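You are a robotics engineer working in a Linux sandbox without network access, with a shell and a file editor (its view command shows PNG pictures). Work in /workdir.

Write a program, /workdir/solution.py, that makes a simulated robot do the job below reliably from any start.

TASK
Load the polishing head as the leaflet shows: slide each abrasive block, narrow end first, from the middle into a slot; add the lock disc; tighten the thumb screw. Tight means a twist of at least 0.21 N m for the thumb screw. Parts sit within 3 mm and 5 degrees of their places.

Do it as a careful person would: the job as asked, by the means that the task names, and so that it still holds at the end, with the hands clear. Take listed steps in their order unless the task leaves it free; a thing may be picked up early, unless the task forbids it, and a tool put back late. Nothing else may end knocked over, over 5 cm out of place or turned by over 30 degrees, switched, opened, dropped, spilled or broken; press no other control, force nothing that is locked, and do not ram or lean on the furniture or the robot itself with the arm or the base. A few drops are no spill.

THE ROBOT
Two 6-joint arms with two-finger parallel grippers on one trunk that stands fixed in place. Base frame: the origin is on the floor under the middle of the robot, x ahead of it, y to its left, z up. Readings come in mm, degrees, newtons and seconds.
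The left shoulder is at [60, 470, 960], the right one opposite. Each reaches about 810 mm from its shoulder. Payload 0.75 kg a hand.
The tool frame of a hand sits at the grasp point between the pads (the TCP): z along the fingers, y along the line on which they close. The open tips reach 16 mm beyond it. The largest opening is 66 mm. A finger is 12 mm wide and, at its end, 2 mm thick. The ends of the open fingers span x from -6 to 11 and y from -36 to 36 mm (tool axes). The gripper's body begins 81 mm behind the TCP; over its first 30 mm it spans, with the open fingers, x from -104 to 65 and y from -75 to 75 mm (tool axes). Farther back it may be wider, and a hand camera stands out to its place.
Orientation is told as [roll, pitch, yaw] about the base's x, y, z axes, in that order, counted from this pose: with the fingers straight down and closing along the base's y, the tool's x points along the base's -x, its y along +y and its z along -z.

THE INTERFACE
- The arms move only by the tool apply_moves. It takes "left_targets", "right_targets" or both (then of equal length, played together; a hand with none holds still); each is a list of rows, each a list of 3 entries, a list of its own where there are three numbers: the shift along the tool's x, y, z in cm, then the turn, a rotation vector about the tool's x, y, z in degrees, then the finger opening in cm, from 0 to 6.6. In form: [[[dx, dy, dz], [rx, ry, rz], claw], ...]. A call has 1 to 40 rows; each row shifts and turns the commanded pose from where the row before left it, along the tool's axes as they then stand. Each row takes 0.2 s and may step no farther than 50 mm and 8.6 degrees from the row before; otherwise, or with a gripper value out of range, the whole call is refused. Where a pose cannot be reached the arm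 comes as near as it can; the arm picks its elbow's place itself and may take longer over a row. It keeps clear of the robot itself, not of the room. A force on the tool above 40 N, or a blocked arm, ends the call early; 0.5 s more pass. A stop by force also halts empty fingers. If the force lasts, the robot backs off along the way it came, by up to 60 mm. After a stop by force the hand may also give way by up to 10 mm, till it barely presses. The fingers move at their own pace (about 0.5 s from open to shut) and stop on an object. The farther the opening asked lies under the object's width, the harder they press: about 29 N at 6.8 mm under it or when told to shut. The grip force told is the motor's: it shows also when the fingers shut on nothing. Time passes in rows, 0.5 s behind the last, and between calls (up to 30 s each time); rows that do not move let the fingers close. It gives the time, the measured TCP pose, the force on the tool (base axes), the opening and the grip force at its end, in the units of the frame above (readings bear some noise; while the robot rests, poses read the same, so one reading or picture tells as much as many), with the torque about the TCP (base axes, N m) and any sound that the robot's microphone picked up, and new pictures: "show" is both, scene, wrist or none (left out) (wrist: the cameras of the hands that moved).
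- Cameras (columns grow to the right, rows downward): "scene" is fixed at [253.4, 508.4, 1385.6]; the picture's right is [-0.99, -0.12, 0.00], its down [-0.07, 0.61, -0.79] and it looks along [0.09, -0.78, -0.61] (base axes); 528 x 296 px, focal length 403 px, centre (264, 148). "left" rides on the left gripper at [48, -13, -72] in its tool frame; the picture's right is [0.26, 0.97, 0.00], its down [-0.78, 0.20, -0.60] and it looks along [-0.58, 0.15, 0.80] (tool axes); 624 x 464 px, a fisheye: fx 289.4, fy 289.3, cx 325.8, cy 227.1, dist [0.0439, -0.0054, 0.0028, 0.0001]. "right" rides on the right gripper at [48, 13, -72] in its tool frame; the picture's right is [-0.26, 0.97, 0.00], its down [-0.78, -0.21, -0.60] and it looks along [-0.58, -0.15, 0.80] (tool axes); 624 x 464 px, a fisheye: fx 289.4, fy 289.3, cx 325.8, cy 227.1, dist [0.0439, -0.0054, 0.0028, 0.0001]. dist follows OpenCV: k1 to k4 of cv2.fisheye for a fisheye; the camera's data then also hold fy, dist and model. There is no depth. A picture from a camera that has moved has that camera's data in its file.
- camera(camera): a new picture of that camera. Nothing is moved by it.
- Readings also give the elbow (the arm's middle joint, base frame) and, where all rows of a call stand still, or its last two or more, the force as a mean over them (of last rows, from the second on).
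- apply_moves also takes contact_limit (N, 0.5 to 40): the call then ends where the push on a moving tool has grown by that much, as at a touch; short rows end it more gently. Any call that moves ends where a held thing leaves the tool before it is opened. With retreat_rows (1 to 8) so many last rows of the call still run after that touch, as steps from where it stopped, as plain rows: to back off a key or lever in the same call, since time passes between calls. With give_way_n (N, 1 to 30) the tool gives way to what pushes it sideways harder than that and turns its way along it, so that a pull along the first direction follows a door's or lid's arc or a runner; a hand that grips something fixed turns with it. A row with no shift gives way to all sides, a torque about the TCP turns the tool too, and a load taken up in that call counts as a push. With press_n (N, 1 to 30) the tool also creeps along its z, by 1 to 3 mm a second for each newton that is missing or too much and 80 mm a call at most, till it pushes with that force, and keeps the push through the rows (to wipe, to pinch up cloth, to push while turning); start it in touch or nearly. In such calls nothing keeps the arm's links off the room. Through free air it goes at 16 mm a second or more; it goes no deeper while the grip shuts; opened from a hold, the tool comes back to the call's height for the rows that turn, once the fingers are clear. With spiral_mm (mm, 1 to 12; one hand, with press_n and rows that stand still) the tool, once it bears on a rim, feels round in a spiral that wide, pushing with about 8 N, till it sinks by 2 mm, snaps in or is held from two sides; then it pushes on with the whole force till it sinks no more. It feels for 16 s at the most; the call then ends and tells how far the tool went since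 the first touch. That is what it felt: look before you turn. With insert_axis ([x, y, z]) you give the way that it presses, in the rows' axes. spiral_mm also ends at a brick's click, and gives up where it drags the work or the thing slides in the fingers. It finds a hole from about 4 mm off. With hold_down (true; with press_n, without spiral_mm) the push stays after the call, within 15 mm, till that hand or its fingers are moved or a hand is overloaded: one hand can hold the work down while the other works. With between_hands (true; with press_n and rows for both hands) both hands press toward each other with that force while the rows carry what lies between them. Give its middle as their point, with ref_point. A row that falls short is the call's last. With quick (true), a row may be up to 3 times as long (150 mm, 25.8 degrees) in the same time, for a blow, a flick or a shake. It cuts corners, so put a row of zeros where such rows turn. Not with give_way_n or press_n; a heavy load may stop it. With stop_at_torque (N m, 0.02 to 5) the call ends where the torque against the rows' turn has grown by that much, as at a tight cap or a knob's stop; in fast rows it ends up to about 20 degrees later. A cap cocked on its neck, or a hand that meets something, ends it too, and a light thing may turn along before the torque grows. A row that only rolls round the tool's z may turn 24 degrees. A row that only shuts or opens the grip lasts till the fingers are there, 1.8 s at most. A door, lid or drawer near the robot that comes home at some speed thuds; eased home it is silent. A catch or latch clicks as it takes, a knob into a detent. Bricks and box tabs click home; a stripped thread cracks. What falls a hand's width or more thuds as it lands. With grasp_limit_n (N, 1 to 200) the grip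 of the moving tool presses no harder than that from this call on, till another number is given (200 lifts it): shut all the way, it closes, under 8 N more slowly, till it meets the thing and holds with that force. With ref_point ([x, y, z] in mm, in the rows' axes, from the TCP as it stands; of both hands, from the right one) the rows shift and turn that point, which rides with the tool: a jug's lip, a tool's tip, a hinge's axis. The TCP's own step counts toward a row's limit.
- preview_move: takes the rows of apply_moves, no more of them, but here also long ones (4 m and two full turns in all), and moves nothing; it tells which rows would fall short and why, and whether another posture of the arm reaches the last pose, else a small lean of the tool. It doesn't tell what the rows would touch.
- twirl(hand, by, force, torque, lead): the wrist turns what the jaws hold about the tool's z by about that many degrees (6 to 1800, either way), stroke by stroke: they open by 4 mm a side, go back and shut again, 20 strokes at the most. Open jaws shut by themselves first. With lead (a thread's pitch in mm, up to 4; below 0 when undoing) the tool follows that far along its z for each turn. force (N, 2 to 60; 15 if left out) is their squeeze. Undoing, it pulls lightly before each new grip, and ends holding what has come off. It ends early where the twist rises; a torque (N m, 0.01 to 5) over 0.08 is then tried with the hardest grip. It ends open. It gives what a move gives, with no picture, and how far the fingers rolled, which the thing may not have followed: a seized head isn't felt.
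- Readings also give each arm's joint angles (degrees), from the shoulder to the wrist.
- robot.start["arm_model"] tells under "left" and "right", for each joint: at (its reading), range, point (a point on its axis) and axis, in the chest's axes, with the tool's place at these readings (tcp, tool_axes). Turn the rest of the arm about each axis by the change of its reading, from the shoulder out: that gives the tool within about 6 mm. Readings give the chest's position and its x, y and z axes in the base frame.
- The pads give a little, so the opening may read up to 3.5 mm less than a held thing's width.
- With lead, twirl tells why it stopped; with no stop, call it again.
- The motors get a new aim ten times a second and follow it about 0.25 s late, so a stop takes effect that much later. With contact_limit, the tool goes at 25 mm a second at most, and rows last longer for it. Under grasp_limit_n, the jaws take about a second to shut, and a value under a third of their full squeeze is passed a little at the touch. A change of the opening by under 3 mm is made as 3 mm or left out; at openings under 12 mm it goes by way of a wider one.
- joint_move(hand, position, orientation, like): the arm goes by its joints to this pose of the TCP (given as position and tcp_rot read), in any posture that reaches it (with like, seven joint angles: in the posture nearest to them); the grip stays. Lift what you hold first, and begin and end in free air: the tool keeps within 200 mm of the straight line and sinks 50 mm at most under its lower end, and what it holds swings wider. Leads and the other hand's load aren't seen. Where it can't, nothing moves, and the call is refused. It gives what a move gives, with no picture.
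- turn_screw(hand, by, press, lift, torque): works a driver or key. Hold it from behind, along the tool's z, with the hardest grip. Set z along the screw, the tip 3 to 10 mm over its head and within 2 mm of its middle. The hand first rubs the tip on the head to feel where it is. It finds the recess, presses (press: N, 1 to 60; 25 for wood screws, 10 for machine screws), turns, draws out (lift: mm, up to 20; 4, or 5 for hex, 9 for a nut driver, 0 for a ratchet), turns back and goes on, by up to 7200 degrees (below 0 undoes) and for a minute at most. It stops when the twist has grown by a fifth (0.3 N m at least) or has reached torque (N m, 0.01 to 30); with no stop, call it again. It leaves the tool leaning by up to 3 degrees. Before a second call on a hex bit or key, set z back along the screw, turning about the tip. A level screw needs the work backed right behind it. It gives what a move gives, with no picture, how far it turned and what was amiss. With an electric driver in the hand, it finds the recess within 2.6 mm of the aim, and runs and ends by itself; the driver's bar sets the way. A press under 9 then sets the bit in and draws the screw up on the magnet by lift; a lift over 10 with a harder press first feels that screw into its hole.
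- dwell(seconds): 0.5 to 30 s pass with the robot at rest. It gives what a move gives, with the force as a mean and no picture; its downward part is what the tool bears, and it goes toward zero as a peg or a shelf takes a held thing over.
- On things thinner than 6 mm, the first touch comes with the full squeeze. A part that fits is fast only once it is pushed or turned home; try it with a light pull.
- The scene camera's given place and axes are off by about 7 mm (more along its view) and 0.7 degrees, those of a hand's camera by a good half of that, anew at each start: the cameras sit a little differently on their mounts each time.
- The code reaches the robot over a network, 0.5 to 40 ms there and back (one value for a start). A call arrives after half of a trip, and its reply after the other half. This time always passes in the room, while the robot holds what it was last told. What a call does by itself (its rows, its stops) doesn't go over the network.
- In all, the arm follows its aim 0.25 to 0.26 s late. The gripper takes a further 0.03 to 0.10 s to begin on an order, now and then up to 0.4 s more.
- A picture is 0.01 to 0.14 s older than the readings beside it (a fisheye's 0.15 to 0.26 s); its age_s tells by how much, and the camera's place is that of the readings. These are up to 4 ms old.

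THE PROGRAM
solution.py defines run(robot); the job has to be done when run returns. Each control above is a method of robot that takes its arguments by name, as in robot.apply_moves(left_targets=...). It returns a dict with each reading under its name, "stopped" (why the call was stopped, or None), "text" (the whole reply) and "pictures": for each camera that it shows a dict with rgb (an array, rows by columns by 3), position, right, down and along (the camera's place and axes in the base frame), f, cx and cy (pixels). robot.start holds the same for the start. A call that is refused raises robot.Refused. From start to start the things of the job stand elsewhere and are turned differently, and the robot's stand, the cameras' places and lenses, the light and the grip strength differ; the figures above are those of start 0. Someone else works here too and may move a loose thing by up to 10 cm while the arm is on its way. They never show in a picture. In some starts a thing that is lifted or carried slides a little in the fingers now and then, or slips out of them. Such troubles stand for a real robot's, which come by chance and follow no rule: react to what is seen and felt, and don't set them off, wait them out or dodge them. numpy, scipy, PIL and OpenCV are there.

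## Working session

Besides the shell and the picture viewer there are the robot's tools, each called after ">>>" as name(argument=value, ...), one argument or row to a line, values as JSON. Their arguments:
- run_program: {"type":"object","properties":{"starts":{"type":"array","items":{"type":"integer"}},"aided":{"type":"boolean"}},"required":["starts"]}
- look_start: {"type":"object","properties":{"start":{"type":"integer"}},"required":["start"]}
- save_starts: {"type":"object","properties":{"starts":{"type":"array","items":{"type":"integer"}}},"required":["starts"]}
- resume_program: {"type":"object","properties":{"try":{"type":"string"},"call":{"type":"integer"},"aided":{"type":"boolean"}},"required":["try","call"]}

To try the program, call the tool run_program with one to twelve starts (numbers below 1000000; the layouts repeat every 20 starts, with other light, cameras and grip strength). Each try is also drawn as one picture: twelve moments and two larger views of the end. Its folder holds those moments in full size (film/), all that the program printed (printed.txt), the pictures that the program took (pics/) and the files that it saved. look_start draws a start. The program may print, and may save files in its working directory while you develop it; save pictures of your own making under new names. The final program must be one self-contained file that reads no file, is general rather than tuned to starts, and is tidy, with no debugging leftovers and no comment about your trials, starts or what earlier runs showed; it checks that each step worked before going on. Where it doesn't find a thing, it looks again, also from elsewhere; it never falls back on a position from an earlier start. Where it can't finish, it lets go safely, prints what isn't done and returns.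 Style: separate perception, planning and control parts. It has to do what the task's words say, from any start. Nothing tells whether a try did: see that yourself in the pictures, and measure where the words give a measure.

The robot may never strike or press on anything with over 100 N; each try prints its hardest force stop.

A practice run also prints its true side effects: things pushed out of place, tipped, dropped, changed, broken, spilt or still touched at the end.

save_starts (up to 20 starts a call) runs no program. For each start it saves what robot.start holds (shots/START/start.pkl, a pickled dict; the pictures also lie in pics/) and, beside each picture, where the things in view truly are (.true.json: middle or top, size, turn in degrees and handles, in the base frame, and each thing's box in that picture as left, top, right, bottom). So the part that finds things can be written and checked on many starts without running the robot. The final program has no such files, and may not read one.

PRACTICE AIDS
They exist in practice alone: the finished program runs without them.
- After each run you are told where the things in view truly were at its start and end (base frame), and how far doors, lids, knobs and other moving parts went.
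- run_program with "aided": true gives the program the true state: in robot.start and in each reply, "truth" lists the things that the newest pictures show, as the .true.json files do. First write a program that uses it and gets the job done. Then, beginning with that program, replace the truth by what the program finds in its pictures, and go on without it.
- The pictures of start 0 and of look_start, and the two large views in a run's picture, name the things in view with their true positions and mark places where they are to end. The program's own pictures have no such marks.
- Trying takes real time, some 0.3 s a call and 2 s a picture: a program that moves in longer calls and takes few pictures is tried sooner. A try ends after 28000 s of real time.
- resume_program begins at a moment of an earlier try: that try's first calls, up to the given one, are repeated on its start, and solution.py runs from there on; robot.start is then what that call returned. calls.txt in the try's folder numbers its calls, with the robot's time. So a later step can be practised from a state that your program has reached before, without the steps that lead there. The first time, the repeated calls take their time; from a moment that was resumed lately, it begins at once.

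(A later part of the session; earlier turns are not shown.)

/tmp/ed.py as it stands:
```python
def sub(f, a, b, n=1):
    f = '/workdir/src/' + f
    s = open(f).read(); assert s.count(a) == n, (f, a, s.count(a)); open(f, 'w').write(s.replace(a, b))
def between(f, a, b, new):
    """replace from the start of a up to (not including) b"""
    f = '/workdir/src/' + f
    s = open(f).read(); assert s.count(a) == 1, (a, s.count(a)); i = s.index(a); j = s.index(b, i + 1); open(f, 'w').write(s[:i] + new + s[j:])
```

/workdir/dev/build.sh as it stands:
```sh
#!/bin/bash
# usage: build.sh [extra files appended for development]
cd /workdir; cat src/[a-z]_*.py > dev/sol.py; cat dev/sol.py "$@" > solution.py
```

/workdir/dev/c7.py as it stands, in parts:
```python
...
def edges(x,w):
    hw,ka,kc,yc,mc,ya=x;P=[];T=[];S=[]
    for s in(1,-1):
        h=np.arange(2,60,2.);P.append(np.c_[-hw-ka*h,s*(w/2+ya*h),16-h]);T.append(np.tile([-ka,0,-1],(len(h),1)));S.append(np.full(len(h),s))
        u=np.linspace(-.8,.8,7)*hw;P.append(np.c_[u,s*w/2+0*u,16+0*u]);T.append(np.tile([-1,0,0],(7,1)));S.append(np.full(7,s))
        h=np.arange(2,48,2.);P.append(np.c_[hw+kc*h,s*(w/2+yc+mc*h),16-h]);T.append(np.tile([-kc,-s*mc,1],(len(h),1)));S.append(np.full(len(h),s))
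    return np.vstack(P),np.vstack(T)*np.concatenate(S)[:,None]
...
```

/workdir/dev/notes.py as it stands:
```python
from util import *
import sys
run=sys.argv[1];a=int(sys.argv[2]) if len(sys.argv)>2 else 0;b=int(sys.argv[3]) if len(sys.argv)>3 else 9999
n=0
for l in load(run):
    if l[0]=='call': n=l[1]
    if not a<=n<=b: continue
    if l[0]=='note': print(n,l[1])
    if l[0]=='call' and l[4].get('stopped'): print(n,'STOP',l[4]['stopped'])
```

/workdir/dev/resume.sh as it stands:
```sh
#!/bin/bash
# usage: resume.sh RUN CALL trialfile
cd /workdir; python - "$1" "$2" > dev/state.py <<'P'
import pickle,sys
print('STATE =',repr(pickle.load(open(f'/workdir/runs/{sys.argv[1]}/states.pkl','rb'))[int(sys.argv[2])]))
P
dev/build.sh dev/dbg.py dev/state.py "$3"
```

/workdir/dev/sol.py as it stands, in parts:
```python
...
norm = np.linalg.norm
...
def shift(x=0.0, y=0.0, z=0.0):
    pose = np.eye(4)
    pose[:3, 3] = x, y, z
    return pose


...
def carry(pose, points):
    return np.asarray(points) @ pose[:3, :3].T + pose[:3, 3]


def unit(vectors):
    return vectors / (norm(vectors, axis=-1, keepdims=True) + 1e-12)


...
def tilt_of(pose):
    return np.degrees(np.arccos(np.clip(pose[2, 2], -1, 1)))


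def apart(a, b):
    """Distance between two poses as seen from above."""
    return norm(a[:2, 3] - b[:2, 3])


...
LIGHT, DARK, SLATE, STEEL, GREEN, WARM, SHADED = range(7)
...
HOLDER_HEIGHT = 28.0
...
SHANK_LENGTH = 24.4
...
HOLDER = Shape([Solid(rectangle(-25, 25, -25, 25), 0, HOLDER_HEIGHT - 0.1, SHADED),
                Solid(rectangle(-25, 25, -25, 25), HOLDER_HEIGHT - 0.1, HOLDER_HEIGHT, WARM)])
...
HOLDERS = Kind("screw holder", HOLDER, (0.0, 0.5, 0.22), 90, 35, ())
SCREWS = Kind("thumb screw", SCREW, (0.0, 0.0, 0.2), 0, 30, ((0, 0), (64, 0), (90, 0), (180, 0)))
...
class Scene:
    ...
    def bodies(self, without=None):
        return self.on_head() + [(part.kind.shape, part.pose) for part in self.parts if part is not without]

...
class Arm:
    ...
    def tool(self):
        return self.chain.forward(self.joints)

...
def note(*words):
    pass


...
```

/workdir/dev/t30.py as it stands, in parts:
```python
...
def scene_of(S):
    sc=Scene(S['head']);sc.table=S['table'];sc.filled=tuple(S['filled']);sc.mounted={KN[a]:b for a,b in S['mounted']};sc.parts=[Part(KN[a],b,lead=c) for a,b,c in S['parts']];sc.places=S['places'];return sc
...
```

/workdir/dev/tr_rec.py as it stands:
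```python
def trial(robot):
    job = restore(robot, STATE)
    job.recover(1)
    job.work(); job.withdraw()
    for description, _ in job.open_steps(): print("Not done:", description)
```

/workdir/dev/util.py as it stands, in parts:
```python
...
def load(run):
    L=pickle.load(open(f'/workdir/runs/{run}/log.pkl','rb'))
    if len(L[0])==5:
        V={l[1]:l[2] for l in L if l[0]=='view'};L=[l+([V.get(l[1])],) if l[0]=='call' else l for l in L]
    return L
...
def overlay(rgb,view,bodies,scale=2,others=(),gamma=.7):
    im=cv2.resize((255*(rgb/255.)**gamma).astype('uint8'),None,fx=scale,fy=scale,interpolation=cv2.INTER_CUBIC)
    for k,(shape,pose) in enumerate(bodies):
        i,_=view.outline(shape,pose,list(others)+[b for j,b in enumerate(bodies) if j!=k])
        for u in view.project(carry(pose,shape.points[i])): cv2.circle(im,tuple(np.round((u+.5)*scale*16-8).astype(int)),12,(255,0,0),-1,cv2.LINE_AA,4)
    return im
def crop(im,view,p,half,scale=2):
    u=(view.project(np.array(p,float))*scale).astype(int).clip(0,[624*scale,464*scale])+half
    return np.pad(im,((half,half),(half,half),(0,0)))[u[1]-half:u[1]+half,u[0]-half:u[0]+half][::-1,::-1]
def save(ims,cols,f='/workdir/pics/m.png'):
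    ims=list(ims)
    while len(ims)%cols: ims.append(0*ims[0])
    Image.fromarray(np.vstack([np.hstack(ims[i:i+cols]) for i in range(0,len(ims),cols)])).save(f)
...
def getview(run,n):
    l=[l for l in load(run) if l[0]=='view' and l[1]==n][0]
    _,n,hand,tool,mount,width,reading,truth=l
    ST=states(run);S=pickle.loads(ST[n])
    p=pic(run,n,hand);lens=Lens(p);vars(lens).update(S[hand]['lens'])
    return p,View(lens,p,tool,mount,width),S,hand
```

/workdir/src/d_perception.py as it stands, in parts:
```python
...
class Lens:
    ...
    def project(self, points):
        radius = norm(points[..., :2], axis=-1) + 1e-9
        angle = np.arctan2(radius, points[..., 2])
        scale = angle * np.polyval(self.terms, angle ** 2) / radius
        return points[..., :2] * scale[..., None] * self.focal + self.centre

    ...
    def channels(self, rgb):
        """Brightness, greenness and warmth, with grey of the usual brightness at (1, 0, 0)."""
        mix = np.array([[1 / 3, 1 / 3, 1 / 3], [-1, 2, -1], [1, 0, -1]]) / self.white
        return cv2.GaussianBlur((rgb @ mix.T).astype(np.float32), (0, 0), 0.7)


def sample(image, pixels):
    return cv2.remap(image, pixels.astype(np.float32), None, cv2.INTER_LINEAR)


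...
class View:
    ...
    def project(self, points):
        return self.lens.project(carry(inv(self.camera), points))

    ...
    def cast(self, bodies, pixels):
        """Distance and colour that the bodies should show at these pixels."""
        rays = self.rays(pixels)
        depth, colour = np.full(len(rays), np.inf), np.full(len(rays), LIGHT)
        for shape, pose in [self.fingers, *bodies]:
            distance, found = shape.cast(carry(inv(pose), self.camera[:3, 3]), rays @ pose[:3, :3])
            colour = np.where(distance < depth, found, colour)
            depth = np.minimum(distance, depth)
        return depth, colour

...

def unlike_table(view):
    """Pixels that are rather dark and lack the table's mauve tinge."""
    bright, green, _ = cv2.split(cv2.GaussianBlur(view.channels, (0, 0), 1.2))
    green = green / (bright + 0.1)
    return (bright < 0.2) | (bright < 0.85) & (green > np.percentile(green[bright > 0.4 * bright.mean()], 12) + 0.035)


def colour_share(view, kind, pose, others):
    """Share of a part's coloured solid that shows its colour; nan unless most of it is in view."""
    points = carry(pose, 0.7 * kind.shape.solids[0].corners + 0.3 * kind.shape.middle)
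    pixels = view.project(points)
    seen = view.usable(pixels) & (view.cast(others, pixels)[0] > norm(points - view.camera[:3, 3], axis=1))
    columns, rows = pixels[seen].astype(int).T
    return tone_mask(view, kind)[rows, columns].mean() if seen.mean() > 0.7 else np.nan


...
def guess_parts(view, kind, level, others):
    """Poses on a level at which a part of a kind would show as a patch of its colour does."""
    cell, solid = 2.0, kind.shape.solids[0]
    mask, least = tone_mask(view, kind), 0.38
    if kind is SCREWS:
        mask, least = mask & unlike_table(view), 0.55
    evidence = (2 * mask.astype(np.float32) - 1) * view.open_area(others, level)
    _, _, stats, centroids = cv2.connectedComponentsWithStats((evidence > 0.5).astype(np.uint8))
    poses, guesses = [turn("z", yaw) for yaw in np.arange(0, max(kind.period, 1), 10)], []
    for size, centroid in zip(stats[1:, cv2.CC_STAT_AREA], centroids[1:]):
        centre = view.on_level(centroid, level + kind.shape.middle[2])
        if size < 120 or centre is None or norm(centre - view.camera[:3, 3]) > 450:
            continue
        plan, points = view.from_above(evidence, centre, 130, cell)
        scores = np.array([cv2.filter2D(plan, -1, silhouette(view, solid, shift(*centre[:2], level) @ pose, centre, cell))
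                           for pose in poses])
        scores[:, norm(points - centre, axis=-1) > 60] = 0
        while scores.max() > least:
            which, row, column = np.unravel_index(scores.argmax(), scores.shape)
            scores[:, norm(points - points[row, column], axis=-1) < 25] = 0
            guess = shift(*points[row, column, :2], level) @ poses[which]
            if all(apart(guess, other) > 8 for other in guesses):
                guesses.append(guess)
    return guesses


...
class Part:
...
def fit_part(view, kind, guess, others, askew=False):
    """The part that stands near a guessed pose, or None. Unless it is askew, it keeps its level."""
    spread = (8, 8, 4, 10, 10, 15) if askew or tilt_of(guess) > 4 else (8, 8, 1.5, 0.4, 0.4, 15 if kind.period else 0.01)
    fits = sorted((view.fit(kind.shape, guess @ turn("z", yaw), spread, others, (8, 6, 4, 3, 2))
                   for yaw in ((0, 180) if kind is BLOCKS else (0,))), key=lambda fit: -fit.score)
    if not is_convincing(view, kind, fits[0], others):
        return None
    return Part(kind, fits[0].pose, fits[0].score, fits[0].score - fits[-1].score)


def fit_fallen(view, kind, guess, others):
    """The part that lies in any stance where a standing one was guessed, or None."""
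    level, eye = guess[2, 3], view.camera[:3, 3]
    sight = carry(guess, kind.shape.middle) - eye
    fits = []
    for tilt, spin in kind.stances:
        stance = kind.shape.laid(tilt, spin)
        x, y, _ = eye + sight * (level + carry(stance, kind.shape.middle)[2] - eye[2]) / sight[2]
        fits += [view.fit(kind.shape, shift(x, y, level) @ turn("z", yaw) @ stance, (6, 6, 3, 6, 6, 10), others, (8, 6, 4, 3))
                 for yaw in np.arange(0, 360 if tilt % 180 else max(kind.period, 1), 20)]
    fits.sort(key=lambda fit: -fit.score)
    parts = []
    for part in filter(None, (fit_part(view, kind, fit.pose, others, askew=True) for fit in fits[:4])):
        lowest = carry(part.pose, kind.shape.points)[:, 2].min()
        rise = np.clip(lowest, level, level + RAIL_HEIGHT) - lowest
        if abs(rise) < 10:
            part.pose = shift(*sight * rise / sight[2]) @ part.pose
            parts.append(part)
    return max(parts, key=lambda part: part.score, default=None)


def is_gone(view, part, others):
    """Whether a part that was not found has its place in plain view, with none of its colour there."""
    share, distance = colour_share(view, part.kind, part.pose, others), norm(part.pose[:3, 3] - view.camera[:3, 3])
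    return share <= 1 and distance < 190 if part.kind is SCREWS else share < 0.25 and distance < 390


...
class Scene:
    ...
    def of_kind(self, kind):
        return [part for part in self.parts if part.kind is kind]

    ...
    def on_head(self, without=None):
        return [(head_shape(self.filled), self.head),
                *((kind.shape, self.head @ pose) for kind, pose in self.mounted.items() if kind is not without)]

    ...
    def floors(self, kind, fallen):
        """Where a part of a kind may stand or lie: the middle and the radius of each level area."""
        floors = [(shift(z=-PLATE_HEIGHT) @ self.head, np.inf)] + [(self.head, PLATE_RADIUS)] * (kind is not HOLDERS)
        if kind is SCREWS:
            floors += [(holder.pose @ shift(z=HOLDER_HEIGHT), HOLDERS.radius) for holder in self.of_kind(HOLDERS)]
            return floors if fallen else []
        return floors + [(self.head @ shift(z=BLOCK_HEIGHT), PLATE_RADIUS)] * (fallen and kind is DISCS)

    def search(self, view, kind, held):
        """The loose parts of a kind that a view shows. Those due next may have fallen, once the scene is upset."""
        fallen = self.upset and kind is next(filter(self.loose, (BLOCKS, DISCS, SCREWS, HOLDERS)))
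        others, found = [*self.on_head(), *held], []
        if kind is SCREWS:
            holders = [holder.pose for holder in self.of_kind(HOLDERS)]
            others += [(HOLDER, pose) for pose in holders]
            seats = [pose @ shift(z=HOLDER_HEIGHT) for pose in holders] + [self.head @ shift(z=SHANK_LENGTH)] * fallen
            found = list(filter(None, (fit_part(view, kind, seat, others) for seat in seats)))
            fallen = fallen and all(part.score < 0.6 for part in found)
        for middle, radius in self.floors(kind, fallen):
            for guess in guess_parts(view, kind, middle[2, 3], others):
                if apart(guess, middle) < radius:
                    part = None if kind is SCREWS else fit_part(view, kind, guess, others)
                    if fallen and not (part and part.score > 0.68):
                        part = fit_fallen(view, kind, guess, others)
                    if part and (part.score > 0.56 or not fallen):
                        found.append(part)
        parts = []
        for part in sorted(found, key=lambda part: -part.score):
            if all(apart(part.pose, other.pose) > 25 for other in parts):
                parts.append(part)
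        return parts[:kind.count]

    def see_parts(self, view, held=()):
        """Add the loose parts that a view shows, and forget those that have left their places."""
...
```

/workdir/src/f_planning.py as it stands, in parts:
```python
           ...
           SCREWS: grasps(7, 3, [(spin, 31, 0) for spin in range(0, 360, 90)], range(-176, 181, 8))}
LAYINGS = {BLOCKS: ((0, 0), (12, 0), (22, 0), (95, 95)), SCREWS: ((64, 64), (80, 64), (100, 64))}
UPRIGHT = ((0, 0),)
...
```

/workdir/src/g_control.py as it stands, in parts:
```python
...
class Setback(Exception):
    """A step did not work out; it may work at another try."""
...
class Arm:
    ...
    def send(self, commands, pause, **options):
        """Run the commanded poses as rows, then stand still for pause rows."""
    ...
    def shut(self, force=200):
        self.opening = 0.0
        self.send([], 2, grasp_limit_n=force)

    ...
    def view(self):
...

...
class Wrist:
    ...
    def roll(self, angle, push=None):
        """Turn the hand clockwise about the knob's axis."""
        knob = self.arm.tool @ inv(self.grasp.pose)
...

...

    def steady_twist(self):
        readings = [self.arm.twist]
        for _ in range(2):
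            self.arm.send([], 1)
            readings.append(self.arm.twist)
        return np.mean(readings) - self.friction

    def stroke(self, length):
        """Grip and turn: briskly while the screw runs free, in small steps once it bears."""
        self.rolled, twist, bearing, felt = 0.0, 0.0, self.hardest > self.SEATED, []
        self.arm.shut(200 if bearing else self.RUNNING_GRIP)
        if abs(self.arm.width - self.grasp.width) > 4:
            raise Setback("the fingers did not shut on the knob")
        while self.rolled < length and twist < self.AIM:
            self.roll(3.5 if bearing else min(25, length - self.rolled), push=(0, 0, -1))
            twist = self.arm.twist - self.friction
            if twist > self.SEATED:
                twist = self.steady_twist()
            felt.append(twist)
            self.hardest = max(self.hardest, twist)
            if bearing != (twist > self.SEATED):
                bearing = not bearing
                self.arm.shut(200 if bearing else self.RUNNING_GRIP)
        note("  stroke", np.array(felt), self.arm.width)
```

```bash
cd /workdir/dev; python - <<'E'
from util import *
import os
for run in sorted(os.listdir('../runs')):
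    if not run.startswith(('025','028')): continue
    L=load(run)
    f=[l[4]['right_gripper_force'] for l in L if l[0]=='call' and l[3].get('grasp_limit_n')==200]
    st=[l[1] for l in L if l[0]=='note' and 'stroke' in l[1]]
    print(run,np.array(f)[[0,1,2,-1]] if f else None, st[-1] if st else None)
E
```

```text
025_start0 [29.2 28.7 28.8 28.1]   stroke [-0.    0.    0.06  0.05 -0.05 -0.03 -0.02  0.   -0.02 -0.    0.2   0.28  0.19  0.24  0.27  0.4 ] 29.9
025_start10 [33.2 33.  33.   0.1]   stroke [-0.    0.16  0.19  0.1   0.21  0.32  0.24  0.22  0.14  0.24  0.36] 30.0
025_start14 None None
025_start5 [20.  19.8 20.5 19.9] None
028_start12 [33.9 33.3 33.3  0. ] None
028_start13 [32.8 33.  32.9 32.6] None
028_start14 [33.1 32.9 32.9  0. ]   stroke [0.46] 30.5
028_start15 [33.1 32.8 33.4 32.2]   stroke [ 0.1   0.02 -0.01  0.04  0.07  0.07  0.06  0.07  0.04  0.04  0.31  0.41] 30.0
028_start16 [32.9 32.6 33.1 32. ]   stroke [ 0.09 -0.    0.02  0.01  0.01  0.03 -0.04  0.01  0.06  0.12  0.19  0.33  0.39] 29.6
028_start17 [33.1 33.4 32.9  0. ] None
028_start2 [32.9 33.  32.7 32. ]   stroke [0.02 0.06 0.05 0.01 0.02 0.02 0.1  0.01 0.03 0.11 0.26 0.35] 30.4
028_start3 [33.4 33.5 33.7 33.1]   stroke [0.23 0.29 0.44] 30.4
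028_start4 [33.2 33.3 33.  32.4]   stroke [0.01 0.01 0.03 0.07 0.04 0.09 0.07 0.09 0.01 0.11 0.13 0.2  0.32 0.41] 30.0
028_start5 [20.3 20.1 20.2  0.1]   stroke [0.19 0.23 0.17 0.08 0.28 0.24 0.25 0.2  0.16 0.11 0.21 0.16 0.12] 30.2
028_start6 [22.7 23.1 23.3 23.1]   stroke [ 0.04  0.03  0.03  0.01  0.02  0.03 -0.    0.02  0.01  0.02  0.3   0.45] 29.9
028_start7 [24.9 24.3 25.1 24.8]   stroke [-0.01  0.02  0.01  0.08 -0.02  0.05  0.02  0.03  0.06  0.05  0.33  0.47] 30.2
```

```bash
cd /workdir; cat > /tmp/e1.py <<'E'
from ed import *
between('d_perception.py', '''        others, found = [*self.on_head(), *held], []
''', '''        parts = []
        for part in sorted(found''', '''        others = [*self.on_head(), *held]
        guesses = [part.pose for part in self.of_kind(kind) if fallen]
        if kind is SCREWS:
            holders = [holder.pose for holder in self.of_kind(HOLDERS)]
            others += [(HOLDER, pose) for pose in holders]
            guesses += [pose @ shift(z=HOLDER_HEIGHT) for pose in holders] + [self.head @ shift(z=SHANK_LENGTH)] * fallen
        found = list(filter(None, (fit_part(view, kind, guess, others) for guess in guesses)))
        for middle, radius in self.floors(kind, fallen):
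            for guess in guess_parts(view, kind, middle[2, 3], others):
                explained = any(part.score > 0.68 and in_line(view, part, guess) for part in found)
                if apart(guess, middle) < radius and not explained:
                    part = None if kind is SCREWS else fit_part(view, kind, guess, others)
                    if fallen and not (part and part.score > 0.68):
                        part = fit_fallen(view, kind, guess, others)
                    if part and (part.score > 0.56 or not fallen):
                        found.append(part)
''')
sub('d_perception.py', '''def is_gone(view''', '''def in_line(view, part, pose):
    """Whether a part would show at the same place in a view if it stood at another pose."""
    here, there = (carry(at, part.kind.shape.middle) - view.camera[:3, 3] for at in (part.pose, pose))
    return norm(np.cross(here, unit(there))) < 15


def is_gone(view''')
between('g_control.py', '''    def stroke(self, length):''', '''        note("  stroke"''', '''    def stroke(self, length):
        """Grip and turn: briskly while the screw runs free, in small but growing steps once it bears."""
        self.rolled, bearing, felt = 0.0, self.hardest > self.SEATED, [0.0]
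        self.arm.shut(200 if bearing else self.RUNNING_GRIP)
        if abs(self.arm.width - self.grasp.width) > 4:
            raise Setback("the fingers did not shut on the knob")
        while self.rolled < length and max(felt) < self.AIM and sum(twist > self.ENOUGH for twist in felt) < 4:
            step = min(3 + 0.5 * sum(twist > self.SEATED for twist in felt), 8) if bearing else 25
            self.roll(min(step, length - self.rolled + 1), push=(0, 0, -1))
            felt.append(self.feel_twist())
            if bearing != (felt[-1] > self.SEATED):
                bearing = not bearing
                self.arm.shut(200 if bearing else self.RUNNING_GRIP)
        self.hardest = max(self.hardest, *felt)
''')
between('g_control.py', '''    def steady_twist(self):''', '''    def stroke(self, length):''', '''    def feel_twist(self):
        """The twist on the knob; one that may mean something is read three times."""
        readings = [self.arm.twist - self.friction]
        while readings[0] > self.SEATED and len(readings) < 3:
            self.arm.send([], 1)
            readings.append(self.arm.twist - self.friction)
        return np.mean(readings)

''')
E
cd /tmp && python e1.py; cd /workdir; dev/resume.sh 032_start5 16 dev/tr_rec.py; sed -n '/def search/,/def see_parts/p' src/d_perception.py
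```

```text
    def search(self, view, kind, held):
        """The loose parts of a kind that a view shows. Those due next may have fallen, once the scene is upset."""
        fallen = self.upset and kind is next(filter(self.loose, (BLOCKS, DISCS, SCREWS, HOLDERS)))
        others = [*self.on_head(), *held]
        guesses = [part.pose for part in self.of_kind(kind) if fallen]
        if kind is SCREWS:
            holders = [holder.pose for holder in self.of_kind(HOLDERS)]
            others += [(HOLDER, pose) for pose in holders]
            guesses += [pose @ shift(z=HOLDER_HEIGHT) for pose in holders] + [self.head @ shift(z=SHANK_LENGTH)] * fallen
        found = list(filter(None, (fit_part(view, kind, guess, others) for guess in guesses)))
        for middle, radius in self.floors(kind, fallen):
            for guess in guess_parts(view, kind, middle[2, 3], others):
                explained = any(part.score > 0.68 and in_line(view, part, guess) for part in found)
                if apart(guess, middle) < radius and not explained:
                    part = None if kind is SCREWS else fit_part(view, kind, guess, others)
                    if fallen and not (part and part.score > 0.68):
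                        part = fit_fallen(view, kind, guess, others)
                    if part and (part.score > 0.56 or not fallen):
                        found.append(part)
        parts = []
        for part in sorted(found, key=lambda part: -part.score):
            if all(apart(part.pose, other.pose) > 25 for other in parts):
                parts.append(part)
        return parts[:kind.count]

    def see_parts(self, view, held=()):
```

```bash
cd /workdir; cat > /tmp/e1.py <<'E'
from ed import *
between('d_perception.py', '''        others = [*self.on_head(), *held]
''', '''    def see_parts(''', '''        others, seats = [*self.on_head(), *held], []
        if kind is SCREWS:
            holders = [holder.pose for holder in self.of_kind(HOLDERS)]
            others += [(HOLDER, pose) for pose in holders]
            seats = [pose @ shift(z=HOLDER_HEIGHT) for pose in holders] + [self.head @ shift(z=SHANK_LENGTH)] * fallen
        found = list(filter(None, (fit_part(view, kind, seat, others) for seat in seats)))
        guesses = [part.pose for part in self.of_kind(kind) if tilt_of(part.pose) > 4]
        guesses += [guess for middle, radius in self.floors(kind, fallen)
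                    for guess in guess_parts(view, kind, middle[2, 3], others) if apart(guess, middle) < radius]
        for guess in guesses:
            if any(part.score > 0.68 and in_line(view, part, guess) for part in found):
                continue
            level = tilt_of(guess) < 4
            part = None if kind is SCREWS and level else fit_part(view, kind, guess, others)
            if fallen and level and not (part and part.score > 0.68):
                part = fit_fallen(view, kind, guess, others)
            if part and (part.score > 0.56 or not fallen):
                found.append(part)
        parts = []
        for part in sorted(found, key=lambda part: -part.score):
            if all(apart(part.pose, other.pose) > 25 and not in_line(view, other, part.pose) for other in parts):
                parts.append(part)
        return parts[:kind.count]

''')
sub('d_perception.py', "        guesses = [part.pose for part in self.of_kind(kind) if tilt_of(part.pose) > 4]\n", "        guesses = [part.pose for part in self.of_kind(kind) if tilt_of(part.pose) >= 4]\n")
E
cd /tmp && python e1.py; cd /workdir; dev/resume.sh 032_start5 16 dev/tr_rec.py
```

```text
(no output)
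```

>>> resume_program(
  try="032_start5",
  call=441,
)

```text
start 5: the program ran to its end; ended at 3718 s after 487 calls; force stops 0; side effects: none; picture: runs/039_start5/film.png
truly, at the start (base frame, mm): abrasive block middle [393.0, 186.0, 740.0], turned -69.0 degrees; abrasive block middle [360.0, 100.0, 740.0], turned 29.0 degrees; abrasive block middle [373.0, -9.0, 740.0], turned 3.0 degrees; abrasive block middle [330.0, -74.0, 740.0], turned -82.0 degrees; abrasive block middle [346.0, -269.0, 740.0], turned 156.0 degrees; abrasive block middle [364.0, -192.0, 740.0], turned -54.0 degrees; lock disc middle [462.0, 55.0, 729.0], turned -83.0 degrees; thumb screw middle [472.0, 181.0, 744.0], turned -78.0 degrees; screw holder middle [472.0, 181.0, 734.0], turned -75.0 degrees; polishing head middle [525.0, -110.0, 746.0], turned -90.0 degrees; laid stone strip middle [603.0, 102.0, 728.0], turned 44.0 degrees; laid stone strip middle [605.0, 207.0, 728.0], turned 44.0 degrees; laid stone strip middle [616.0, 154.0, 728.0], turned -46.0 degrees; laid stone strip middle [627.0, 101.0, 728.0], turned 44.0 degrees; laid stone strip middle [629.0, 206.0, 728.0], turned 44.0 degrees; laid stone strip middle [640.0, 153.0, 728.0], turned -46.0 degrees
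truly, at the end (base frame, mm): abrasive block middle [468.0, -144.0, 784.0], turned -150.0 degrees; abrasive block middle [583.0, -77.0, 784.0], turned 30.0 degrees; abrasive block middle [467.0, -77.0, 784.0], turned 150.0 degrees; abrasive block middle [525.0, -177.0, 784.0], turned -90.0 degrees; abrasive block middle [525.0, -44.0, 784.0], turned 90.0 degrees; abrasive block middle [583.0, -143.0, 784.0], turned -30.0 degrees; lock disc middle [526.0, -109.0, 773.0], turned -110.0 degrees; thumb screw middle [349.0, -267.0, 736.0], turned -118.0 degrees; broken stone strip middle [583.0, 478.0, 724.0], turned -28.0 degrees; laid stone strip middle [608.0, 312.0, 728.0], turned 44.0 degrees; laid stone strip middle [621.0, 364.0, 728.0], turned -46.0 degrees
105 !! no thumb screw could be taken
Setback: no thumb screw could be taken
168 !! no thumb screw could be taken
Setback: no thumb screw could be taken
231 !! no thumb screw could be taken
Setback: no thumb screw could be taken
294 !! no thumb screw could be taken
Setback: no thumb screw could be taken
357 !! no thumb screw could be taken
Setback: no thumb screw could be taken
420 !! no thumb screw could be taken
Setback: no thumb screw could be taken
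483 !! no thumb screw could be taken
Setback: no thumb screw could be taken
Not done: setting in the thumb screw
Not done: tightening the thumb screw
Not done: putting the screw holder back
calls 487 robot time 3718.4 cpu 1591
```

```bash
cd /workdir/dev; python notes.py 039_start5 | cut -c1-200 | head -40; python - <<'E'
from util import *
print([l[1] for l in load('039_start5') if l[0]=='view'][:30])
E
```

```text
4 take right thumb screw [ 464.94 -244.73  737.59] -178 lead 0.0 spin 180 lean 136 [ 353.37 -262.3 ]
8   seen True [-0.99 -1.72  0.04  0.34  3.05  0.  ] 0.0
10   seen True [ 0.04  0.31 -0.02 -0.46 -0.16  0.  ] 0.0
13   shut 30.8 [ 0.6  -0.53  0.28 -0.37  0.18 -0.19]
17   held [ 0.38  0.02 -0.19  0.62 -1.68  0.04] 0.5 118 30.8
18   down [ 0.62  0.24 -2.06 -0.5   0.18 -0.18]
32 take right thumb screw [ 338.12 -256.11  739.72] -113 lead 0.0 spin 0 lean 64 [ 336.99 -251.34]
35   seen False [ 0.  0. -0.  0.  0.  0.] 0.0
45 take right thumb screw [ 338.18 -256.01  738.62] -106 lead 0.0 spin 180 lean 64 [ 336.09 -251.02]
48   seen True [  1.51   0.26  18.85 179.33  -0.03  -3.81] 0.0
48 take right thumb screw [ 354.99 -264.55  737.24] -165 lead 0.0 spin 180 lean 64 [ 339.42 -263.73]
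54   seen False [-0. -0.  0.  0. -0.  0.] 0.0
64 take right thumb screw [ 338.79 -256.23  737.25] 69 lead 0.0 spin 0 lean 72 [ 335.21 -265.9 ]
67   seen False [-0.  0.  0.  0. -0. -0.] 0.0
77 take right thumb screw [ 338.88 -256.19  738.12] 58 lead 0.0 spin 180 lean 72 [ 333.64 -266.  ]
81   seen True [   0.98   -0.41   18.32 -179.16    0.03    2.61] 0.0
81 take right thumb screw [ 355.05 -264.81  737.21] 89 lead 0.0 spin 180 lean 72 [ 333.81 -266.  ]
87   seen True [  0.67   1.3   18.31 179.03  -0.02  -3.29] 0.0
87 take right thumb screw [ 338.24 -257.42  736.94] 49 lead 0.0 spin 180 lean 72 [ 336.47 -265.59]
93   seen True [  -0.11    0.69   18.12 -179.61    0.01    2.81] 0.0
93 take right thumb screw [ 354.7  -265.    737.32] 83 lead 0.0 spin 180 lean 72 [ 333.11 -229.96]
99   seen True [  0.29   1.18  18.27 179.75  -0.    -3.47] 0.0
99 take right thumb screw [ 337.91 -257.7   737.31] 42 lead 0.0 spin 180 lean 72 [ 335.51 -265.85]
105   seen True [   0.46    1.08   18.31 -178.93    0.04    4.04] 0.0
105 !! no thumb screw could be taken
109 take right thumb screw [ 354.1  -263.78  735.89] 72 lead 0.0 spin 180 lean 72 [ 335.53 -265.84]
114   seen True [ -1.11   2.22  17.04 177.57  -0.05  -2.29] 0.0
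114 take right thumb screw [ 338.12 -257.46  737.05] 43 lead 0.0 spin 180 lean 72 [ 335.68 -265.81]
120   seen True [  -0.12    0.55   18.29 -179.3     0.01    4.08] 0.0
120 take right thumb screw [ 354.67 -265.23  737.54] 92 lead 0.0 spin 180 lean 72 [ 334.23 -266.  ]
126   seen True [  0.85   0.7   18.39 179.47  -0.02  -4.22] 0.0
126 take right thumb screw [ 338.03 -257.35  737.16] 41 lead 0.0 spin 180 lean 72 [ 335.49 -265.85]
132   seen True [   0.23    0.87   18.4  -179.08    0.04    3.88] 0.0
132 take right thumb screw [ 354.81 -264.93  737.34] 89 lead 0.0 spin 180 lean 72 [ 333.79 -266.  ]
138   seen True [  0.6    1.21  18.52 179.05  -0.03  -4.03] 0.0
138 take right thumb screw [ 337.87 -257.34  737.13] 40 lead 0.0 spin 180 lean 72 [ 335.28 -265.89]
144   seen True [  -0.      1.1    18.62 -179.59    0.02    3.72] 0.0
144 take right thumb screw [ 354.95 -264.82  737.59] 85 lead 0.0 spin 180 lean 72 [ 333.33 -229.98]
150   seen True [  0.52   1.22  18.48 179.52  -0.02  -3.71] 0.0
150 take right thumb screw [ 337.98 -257.4   737.38] 40 lead 0.0 spin 180 lean 72 [ 335.28 -265.89]
[4, 8, 10, 17, 22, 26, 30, 32, 35, 39, 43, 45, 48, 54, 58, 62, 64, 67, 71, 75, 77, 81, 87, 93, 99, 105, 109, 114, 120, 126]
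```

```bash
cd /workdir/dev; cat > t37.py <<'E'
from t30 import *
ims=[]
for a in sys.argv[1:]:
    run,n=a.split(':');n=int(n)
    p,v,S,hand=getview(run,n)
    sc=scene_of(S)
    B=sc.bodies()
    im=overlay(p['rgb'],v,B,scale=2,gamma=.6)
    c=[q.pose[:3,3] for q in sc.of_kind(SCREWS)] or [v.tool[:3,3]+[0,0,-40]]
    ims.append(crop(im,v,c[0],200,2))
save(ims,3)
E
python t37.py 039_start5:{17,22,32,35,45,48,54,81,87}
```

```text
(no output)
```

View /workdir/pics/m.png

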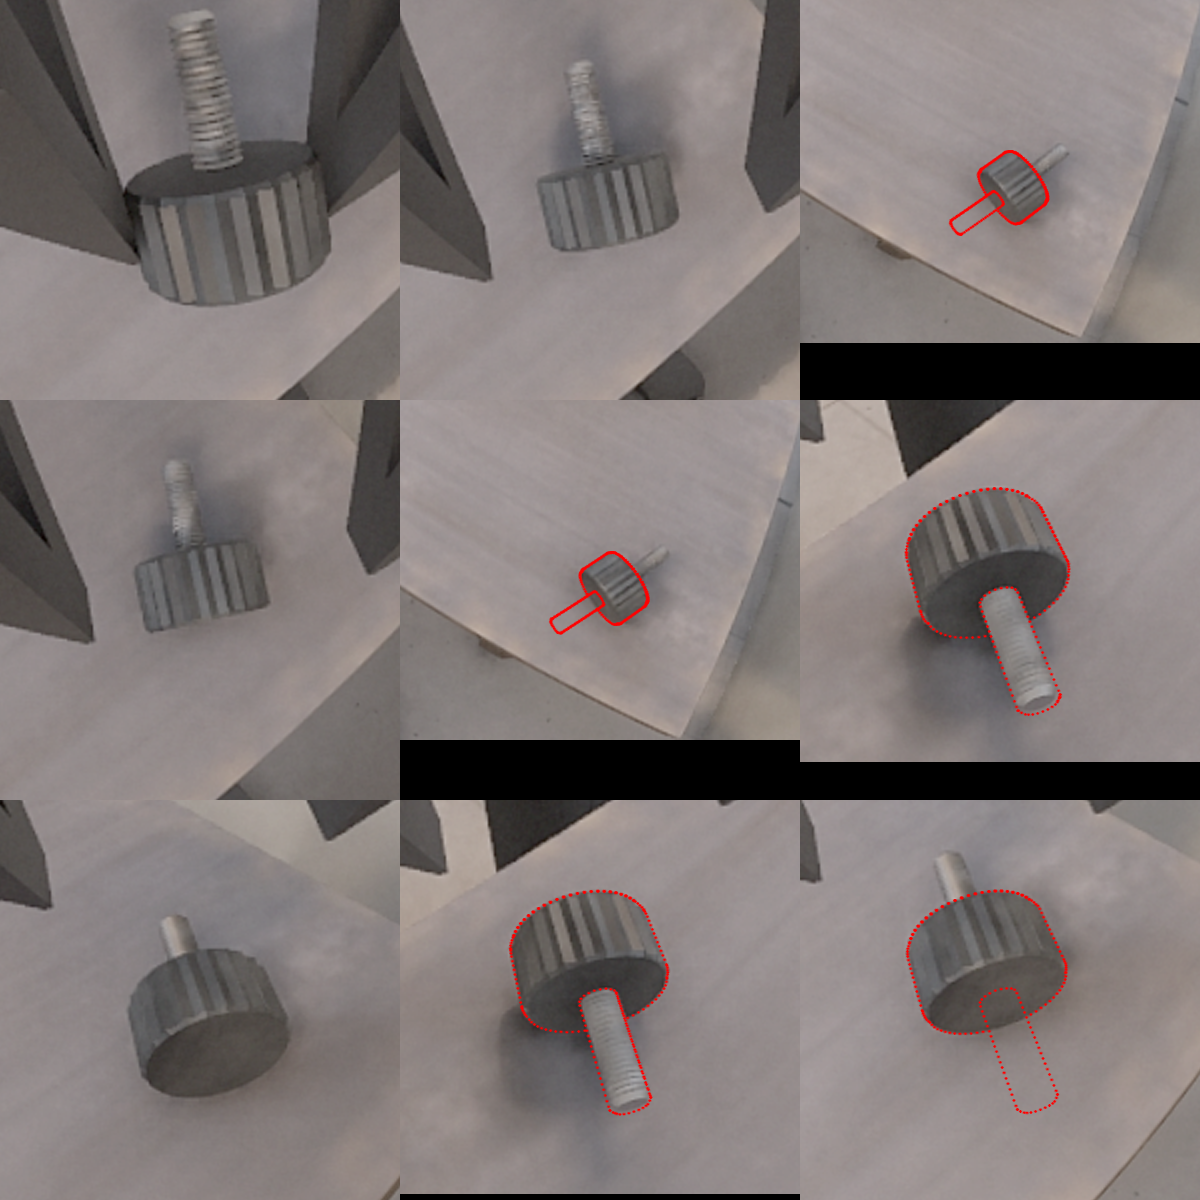

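```bash
cd /workdir/dev; cat > t39.py <<'E'
from t30 import *
ims=[]
for a in sys.argv[1:]:
    run,n=a.split(':');n=int(n)
    p,v,S,hand=getview(run,n)
    c=[346,-260,736] if run.startswith('039') else [383,-248,736]
    ch=cv2.GaussianBlur(v.channels,(0,0),0.7)
    for im in (ch[...,0]*200, 128+ch[...,1]/(ch[...,0]+.1)*900,128+ch[...,2]/(ch[...,0]+.1)*600):
        im=cv2.resize(np.dstack([im.clip(0,255).astype('uint8')]*3),None,fx=1.5,fy=1.5)
        ims.append(crop(im,v,c,110,1.5))
save(ims,6)
E
sed -i 's/clip(0,\[624\*scale,464\*scale\])+half/clip(0,[int(624*scale),int(464*scale)])+half/' util.py
python t39.py 039_start5:{22,32,35,48,54,87} 038_start5:{4,7,17,126}
```

```text
(no output)
```

View /workdir/pics/m.png

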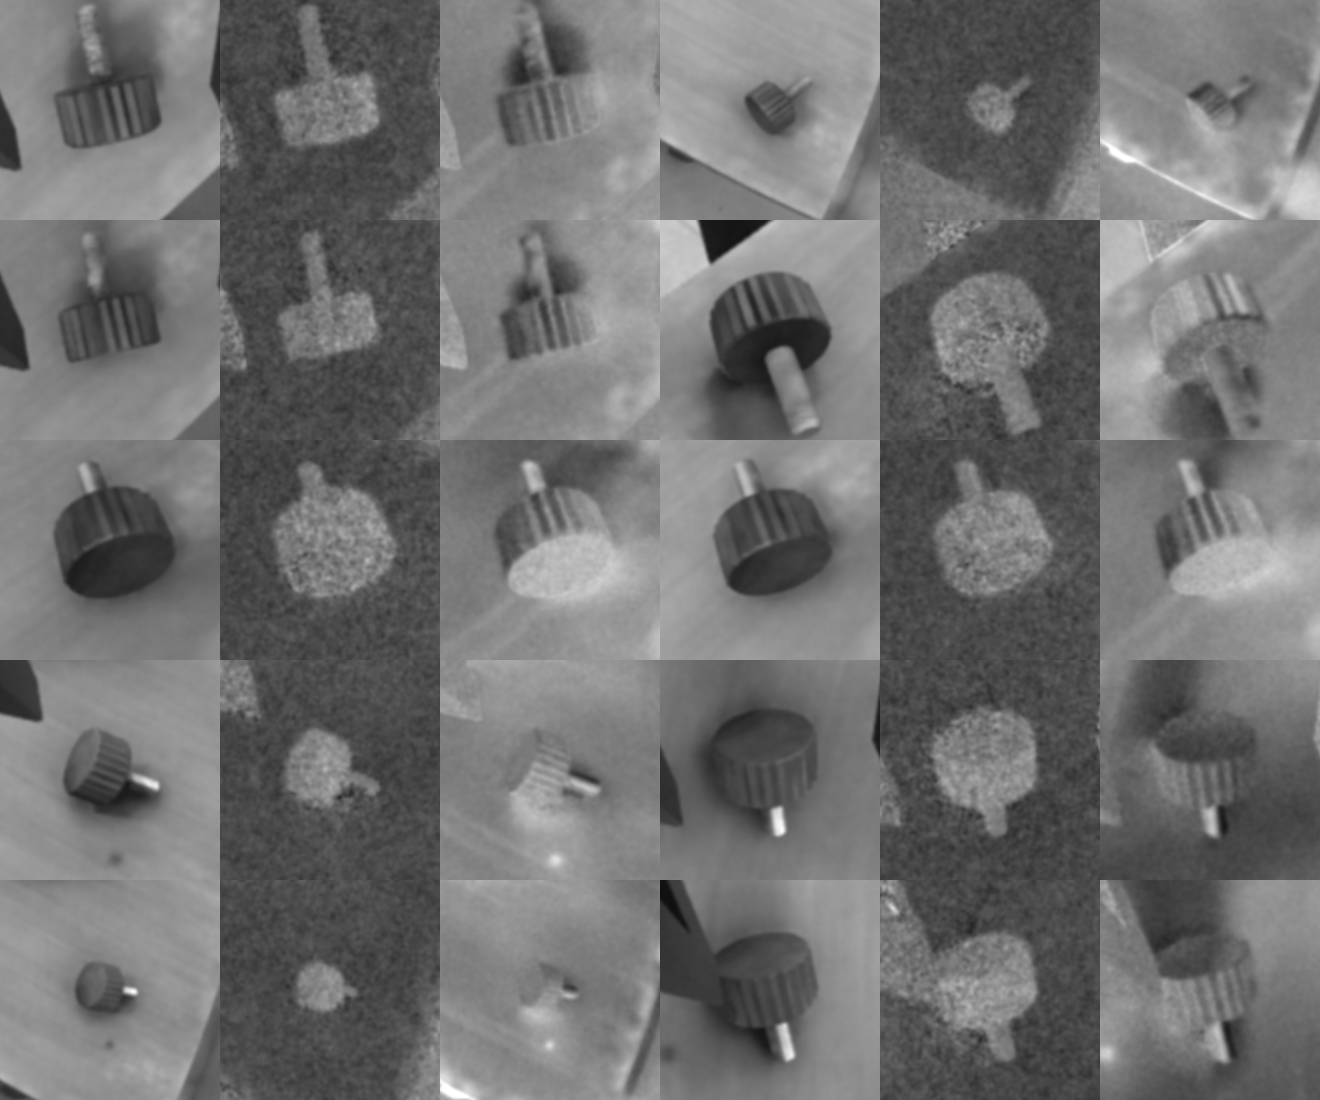

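```bash
cd /workdir; cat > /tmp/e1.py <<'E'
from ed import *
between('d_perception.py', '''def unlike_table(view):''', '''def colour_share(''', '''def unlike_table(view):
    """Pixels that are very dark or lack the table's mauve tinge."""
    bright, green, _ = cv2.split(cv2.GaussianBlur(view.channels, (0, 0), 1.2))
    green = green / (bright + 0.1)
    return (bright < 0.2) | (green > np.percentile(green[bright > 0.4 * bright.mean()], 12) + 0.035)


def shank_share(view, pose):
    """Share of the screw's shank that stands out against the table; its bright steel has faint edges."""
    pixels = view.project(carry(pose, np.linspace([0, 0, -4], [0, 0, 2 - SHANK_LENGTH], 10)))
    return sample(unlike_table(view).astype(np.float32), pixels[None]).mean()


''')
sub('d_perception.py', "mask, least = mask & unlike_table(view), 0.55", "mask, least = mask & unlike_table(view) & (view.channels[..., 0] < 0.85), 0.55")
sub('d_perception.py', '''    return Part(kind, fits[0].pose, fits[0].score, fits[0].score - fits[-1].score)''', '''    pose, score = fits[0].pose, fits[0].score
    if kind is SCREWS and tilt_of(pose) > 45:
        score += 0.5 * (shank_share(view, pose) - 0.8)
    return Part(kind, pose, score, fits[0].score - fits[-1].score)''')
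sub('d_perception.py', '''            colour = np.where(distance < depth, found, colour)
''', '''            if tilt_of(pose) > 45:
                found[found == SLATE] = DARK
            colour = np.where(distance < depth, found, colour)
''')
sub('d_perception.py', "for fit in fits[:4])):", "for fit in fits[:6])):")
sub('f_planning.py', "SCREWS: ((64, 64), (80, 64), (100, 64))}", "SCREWS: ((64, 64), (90, 90), (104, 90))}")
E
cd /tmp && python e1.py; cd /workdir; dev/build.sh; cd dev; cat > t40.py <<'E'
from t30 import *
ims=[]
for a in sys.argv[1:]:
    run,n=a.split(':');n=int(n)
    p,v,S,hand=getview(run,n)
    sc=scene_of(S);sc.upset=True;sc.parts=[q for q in sc.parts if q.kind is not SCREWS]
    t=time.time();f=sc.search(v,SCREWS,[]);t=time.time()-t
    print(a,[(q.pose[:3,3].round(),q.pose[:3,2].round(2),round(q.score,2),round(float(shank_share(v,q.pose)),2)) for q in f],round(t,1))
E
OMP_NUM_THREADS=1 python t40.py 039_start5:{4,8,10,22,26,30,32,35,45,48,54,64,67,81,87,93} 038_start5:{4,7,11,15,17,20,33,126,129}
```

```text
039_start5:4 [(array([ 465., -245.,  738.]), array([ 0.02,  0.01, -1.  ]), np.float32(0.93), 1.0)] 7.2
039_start5:8 [(array([ 466., -246.,  738.]), array([-0.02,  0.01, -1.  ]), np.float32(0.81), 1.0)] 6.6
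039_start5:10 [] 0.7
039_start5:22 [(array([ 354., -264.,  738.]), array([-0.87,  0.5 ,  0.03]), np.float32(0.61), 1.0)] 12.1
039_start5:26 [] 0.9
039_start5:30 [] 7.4
039_start5:32 [(array([ 354., -265.,  737.]), array([-0.87,  0.49,  0.02]), np.float32(0.79), 1.0)] 13.9
039_start5:35 [(array([ 388., -335.,  742.]), array([-0.  ,  0.87, -0.49]), np.float32(0.58), 1.0)] 3.7
039_start5:45 [(array([ 353., -264.,  739.]), array([-0.87,  0.49, -0.01]), np.float32(0.73), 1.0)] 7.2
039_start5:48 [(array([ 355., -265.,  737.]), array([-0.89,  0.45,  0.03]), np.float32(0.8), 0.99)] 9.6
039_start5:54 [(array([ 353., -266.,  737.]), array([-0.87,  0.49, -0.01]), np.float32(0.8), 1.0)] 17.9
039_start5:64 [(array([ 355., -263.,  736.]), array([-0.92,  0.38,  0.03]), np.float32(0.68), 0.92)] 7.2
039_start5:67 [] 3.0
039_start5:81 [(array([ 355., -265.,  737.]), array([-0.9 ,  0.45,  0.02]), np.float32(0.79), 1.0)] 10.2
039_start5:87 [(array([ 353., -266.,  736.]), array([-0.87,  0.49, -0.  ]), np.float32(0.77), 1.0)] 11.1
039_start5:93 [(array([ 355., -265.,  737.]), array([-0.89,  0.45,  0.01]), np.float32(0.8), 1.0)] 11.9
038_start5:4 [(array([ 382., -250.,  735.]), array([-0.39,  0.79,  0.46]), np.float32(0.78), 1.0)] 8.0
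038_start5:7 [(array([ 384., -251.,  735.]), array([-0.36,  0.81,  0.45]), np.float32(0.68), 1.0)] 7.2
038_start5:11 [] 0.7
038_start5:15 [] 4.3
038_start5:17 [(array([ 383., -248.,  737.]), array([-0.39,  0.79,  0.48]), np.float32(0.84), 1.0)] 4.6
038_start5:20 [(array([ 384., -251.,  735.]), array([-0.36,  0.81,  0.45]), np.float32(0.64), 1.0)] 10.1
038_start5:33 [(array([ 384., -251.,  735.]), array([-0.37,  0.81,  0.46]), np.float32(0.67), 1.0)] 6.2
038_start5:126 [(array([ 384., -251.,  734.]), array([-0.37,  0.81,  0.46]), np.float32(0.74), 1.0)] 3.3
038_start5:129 [(array([ 384., -251.,  735.]), array([-0.39,  0.79,  0.47]), np.float32(0.63), 1.0)] 3.1
```

```bash
cd /workdir; sed -i 's/        score += 0.5 \* (shank_share(view, pose) - 0.8)/        score += 0.5 * (float(shank_share(view, pose)) - 0.8)/' src/d_perception.py; python - <<'E'
import sys;sys.path.insert(0,'/tmp')
from ed import *
sub('d_perception.py',"(float(shank_share(view, pose)) - 0.8)","(shank_share(view, pose) - 0.8)")
E
dev/resume.sh 032_start5 16 dev/tr_rec.py
```

```text
(no output)
```

>>> resume_program(
  try="032_start5",
  call=441,
)

```text
start 5: the program ran to its end; ended at 1795 s after 361 calls; force stops 0; side effects: none; picture: runs/040_start5/film.png
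truly, at the start (base frame, mm): abrasive block middle [393.0, 186.0, 740.0], turned -69.0 degrees; abrasive block middle [360.0, 100.0, 740.0], turned 29.0 degrees; abrasive block middle [373.0, -9.0, 740.0], turned 3.0 degrees; abrasive block middle [330.0, -74.0, 740.0], turned -82.0 degrees; abrasive block middle [346.0, -269.0, 740.0], turned 156.0 degrees; abrasive block middle [364.0, -192.0, 740.0], turned -54.0 degrees; lock disc middle [462.0, 55.0, 729.0], turned -83.0 degrees; thumb screw middle [472.0, 181.0, 744.0], turned -78.0 degrees; screw holder middle [472.0, 181.0, 734.0], turned -75.0 degrees; polishing head middle [525.0, -110.0, 746.0], turned -90.0 degrees; laid stone strip middle [603.0, 102.0, 728.0], turned 44.0 degrees; laid stone strip middle [605.0, 207.0, 728.0], turned 44.0 degrees; laid stone strip middle [616.0, 154.0, 728.0], turned -46.0 degrees; laid stone strip middle [627.0, 101.0, 728.0], turned 44.0 degrees; laid stone strip middle [629.0, 206.0, 728.0], turned 44.0 degrees; laid stone strip middle [640.0, 153.0, 728.0], turned -46.0 degrees
truly, at the end (base frame, mm): abrasive block middle [468.0, -143.0, 784.0], turned -150.0 degrees; abrasive block middle [583.0, -77.0, 784.0], turned 30.0 degrees; abrasive block middle [467.0, -77.0, 784.0], turned 150.0 degrees; abrasive block middle [526.0, -176.0, 784.0], turned -90.0 degrees; abrasive block middle [526.0, -44.0, 784.0], turned 90.0 degrees; abrasive block middle [583.0, -143.0, 784.0], turned -30.0 degrees; lock disc middle [526.0, -109.0, 773.0], turned -110.0 degrees; thumb screw middle [525.0, -110.0, 779.0], turned 65.0 degrees; screw holder middle [473.0, 179.0, 734.0], turned -75.0 degrees; laid stone strip middle [608.0, 312.0, 728.0], turned 44.0 degrees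; laid stone strip middle [621.0, 364.0, 728.0], turned -46.0 degrees
calls 361 robot time 1795.3 cpu 200
```

```bash
cd /workdir/dev; python notes.py 040_start5 | cut -c1-200 | grep -v "held\|knob"| head -70; cd ..; dev/resume.sh 031_start5 16 dev/tr_rec.py
```

```text
4 take right thumb screw [ 464.67 -245.21  738.12] -180 lead 0.0 spin 0 lean 144 [ 350.28 -265.7 ]
8   seen False [-0.  0.  0.  0. -0.  0.] 0.0
17 take right thumb screw [ 468.25 -241.7   738.19] 178 lead 0.0 spin 180 lean 128 [ 350.03 -265.84]
21   seen True [ 2.32 -5.18  0.53 -1.43  3.7  -0.04] 0.0
24   seen True [ 0.33  0.5   0.14 -0.35 -1.69  0.01] 0.0
27   shut 30.7 [ 0.36 -1.85 -0.59  0.33 -0.15  0.38]
32   down [ 3.02  3.74 -0.69 -0.55  0.48 -0.45]
36 take right thumb screw [ 357.59 -259.05  736.28] -64 lead 0.0 spin 180 lean 44 False
41   seen False [-0.  0. -0. -0. -0.  0.] 0.0
51 take right thumb screw [ 356.65 -259.52  736.83] 22 lead 0.0 spin 0 lean 64 [ 332.93 -145.93]
54   seen False [ 0. -0.  0.  0.  0. -0.] 0.0
64 take right thumb screw [ 356.01 -259.05  740.38] -144 lead 0.0 spin 180 lean 64 [ 349.07 -251.38]
67   seen True [ 3.96  0.09 -1.55  1.67 -0.78 -0.01] 0.0
70   seen True [-0.19 -0.56  0.02 -1.99  0.04 -0.  ] 0.0
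75   shut 30.0 [ 0.34 -0.06  0.02 -0.24 -0.39  0.04]
80   down [-0.13  0.69 -1.44  0.13 -0.23 -0.12]
84 take right thumb screw [ 348.03 -250.25  734.81] -114 lead 0.0 spin 0 lean 24 False
89   seen True [-0.53  0.99  0.36  0.43 -0.97 -0.01] 0.0
92   seen True [ 0.03 -0.67 -0.15 -0.48  1.1  -0.  ] 0.0
94   shut 30.2 [-0.36 -0.54 -0.24 -0.23  0.08  0.03]
98   above [-0.11 -1.58 44.12 -2.07  0.91  0.56]
108   aligned [ 0.14  0.81 -0.54 -0.21  0.04  0.  ]
110   tip [ 0.43  3.18 19.04]
112   tip [ 0.99  3.38 19.07]
114   tip [ 1.05  3.16 19.09]
119   aligned [ 0.21 -0.25 -0.18 -0.16 -0.2  -0.17]
121   tip [ 0.26  0.88 13.93]
123   down [-1.02  0.2  -0.04 -0.26  0.47 -0.29]
127   screw [-1.75  0.09  1.11  0.42 -0.14  0.4 ]
137   friction [0.13 0.14 0.15 0.09 0.16 0.13 0.14 0.08]
149   stroke [ 0.    0.05 -0.02  0.02 -0.07  0.01] 30.1
161   stroke [ 0.   -0.05  0.03 -0.01 -0.01  0.03] 30.7
171   stroke [ 0.   -0.02 -0.01  0.02 -0.02  0.02] 30.7
183   stroke [ 0.   -0.03 -0.03 -0.04  0.    0.05] 30.0
195   stroke [ 0.    0.04  0.   -0.04 -0.   -0.  ] 30.7
212   stroke [ 0.   -0.   -0.03 -0.04 -0.03  0.02] 30.8
229   stroke [ 0.    0.06 -0.03 -0.05 -0.01 -0.06] 30.1
239   stroke [ 0.   -0.   -0.04  0.04  0.01  0.  ] 30.0
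255   stroke [ 0.    0.02  0.   -0.01 -0.02 -0.06] 30.8
272   stroke [ 0.    0.04  0.02 -0.01 -0.03  0.07] 30.7
284   stroke [ 0.    0.04 -0.03  0.01  0.    0.01] 30.1
301   stroke [ 0.    0.01 -0.01 -0.05 -0.04  0.  ] 30.5
314   stroke [0.   0.02 0.04 0.01 0.07 0.11] 30.8
334   stroke [0.   0.14 0.18 0.24 0.32 0.38] 30.2
337 take left screw holder [346.63 -10.07 718.03] 16 lead 0.0 spin 180 lean 0 False
343   seen True [-0.12 -0.19 -0.24 -0.64 -0.18  0.3 ] 0.0
346   seen True [0.03 0.2  0.14 0.18 0.08 0.02] 0.0
348   shut 49.1 [-1.66  1.79 -1.26  0.39  0.11  0.07]
353   down [ 1.4   2.59 -1.35 -0.48  0.46 -0.09]
```

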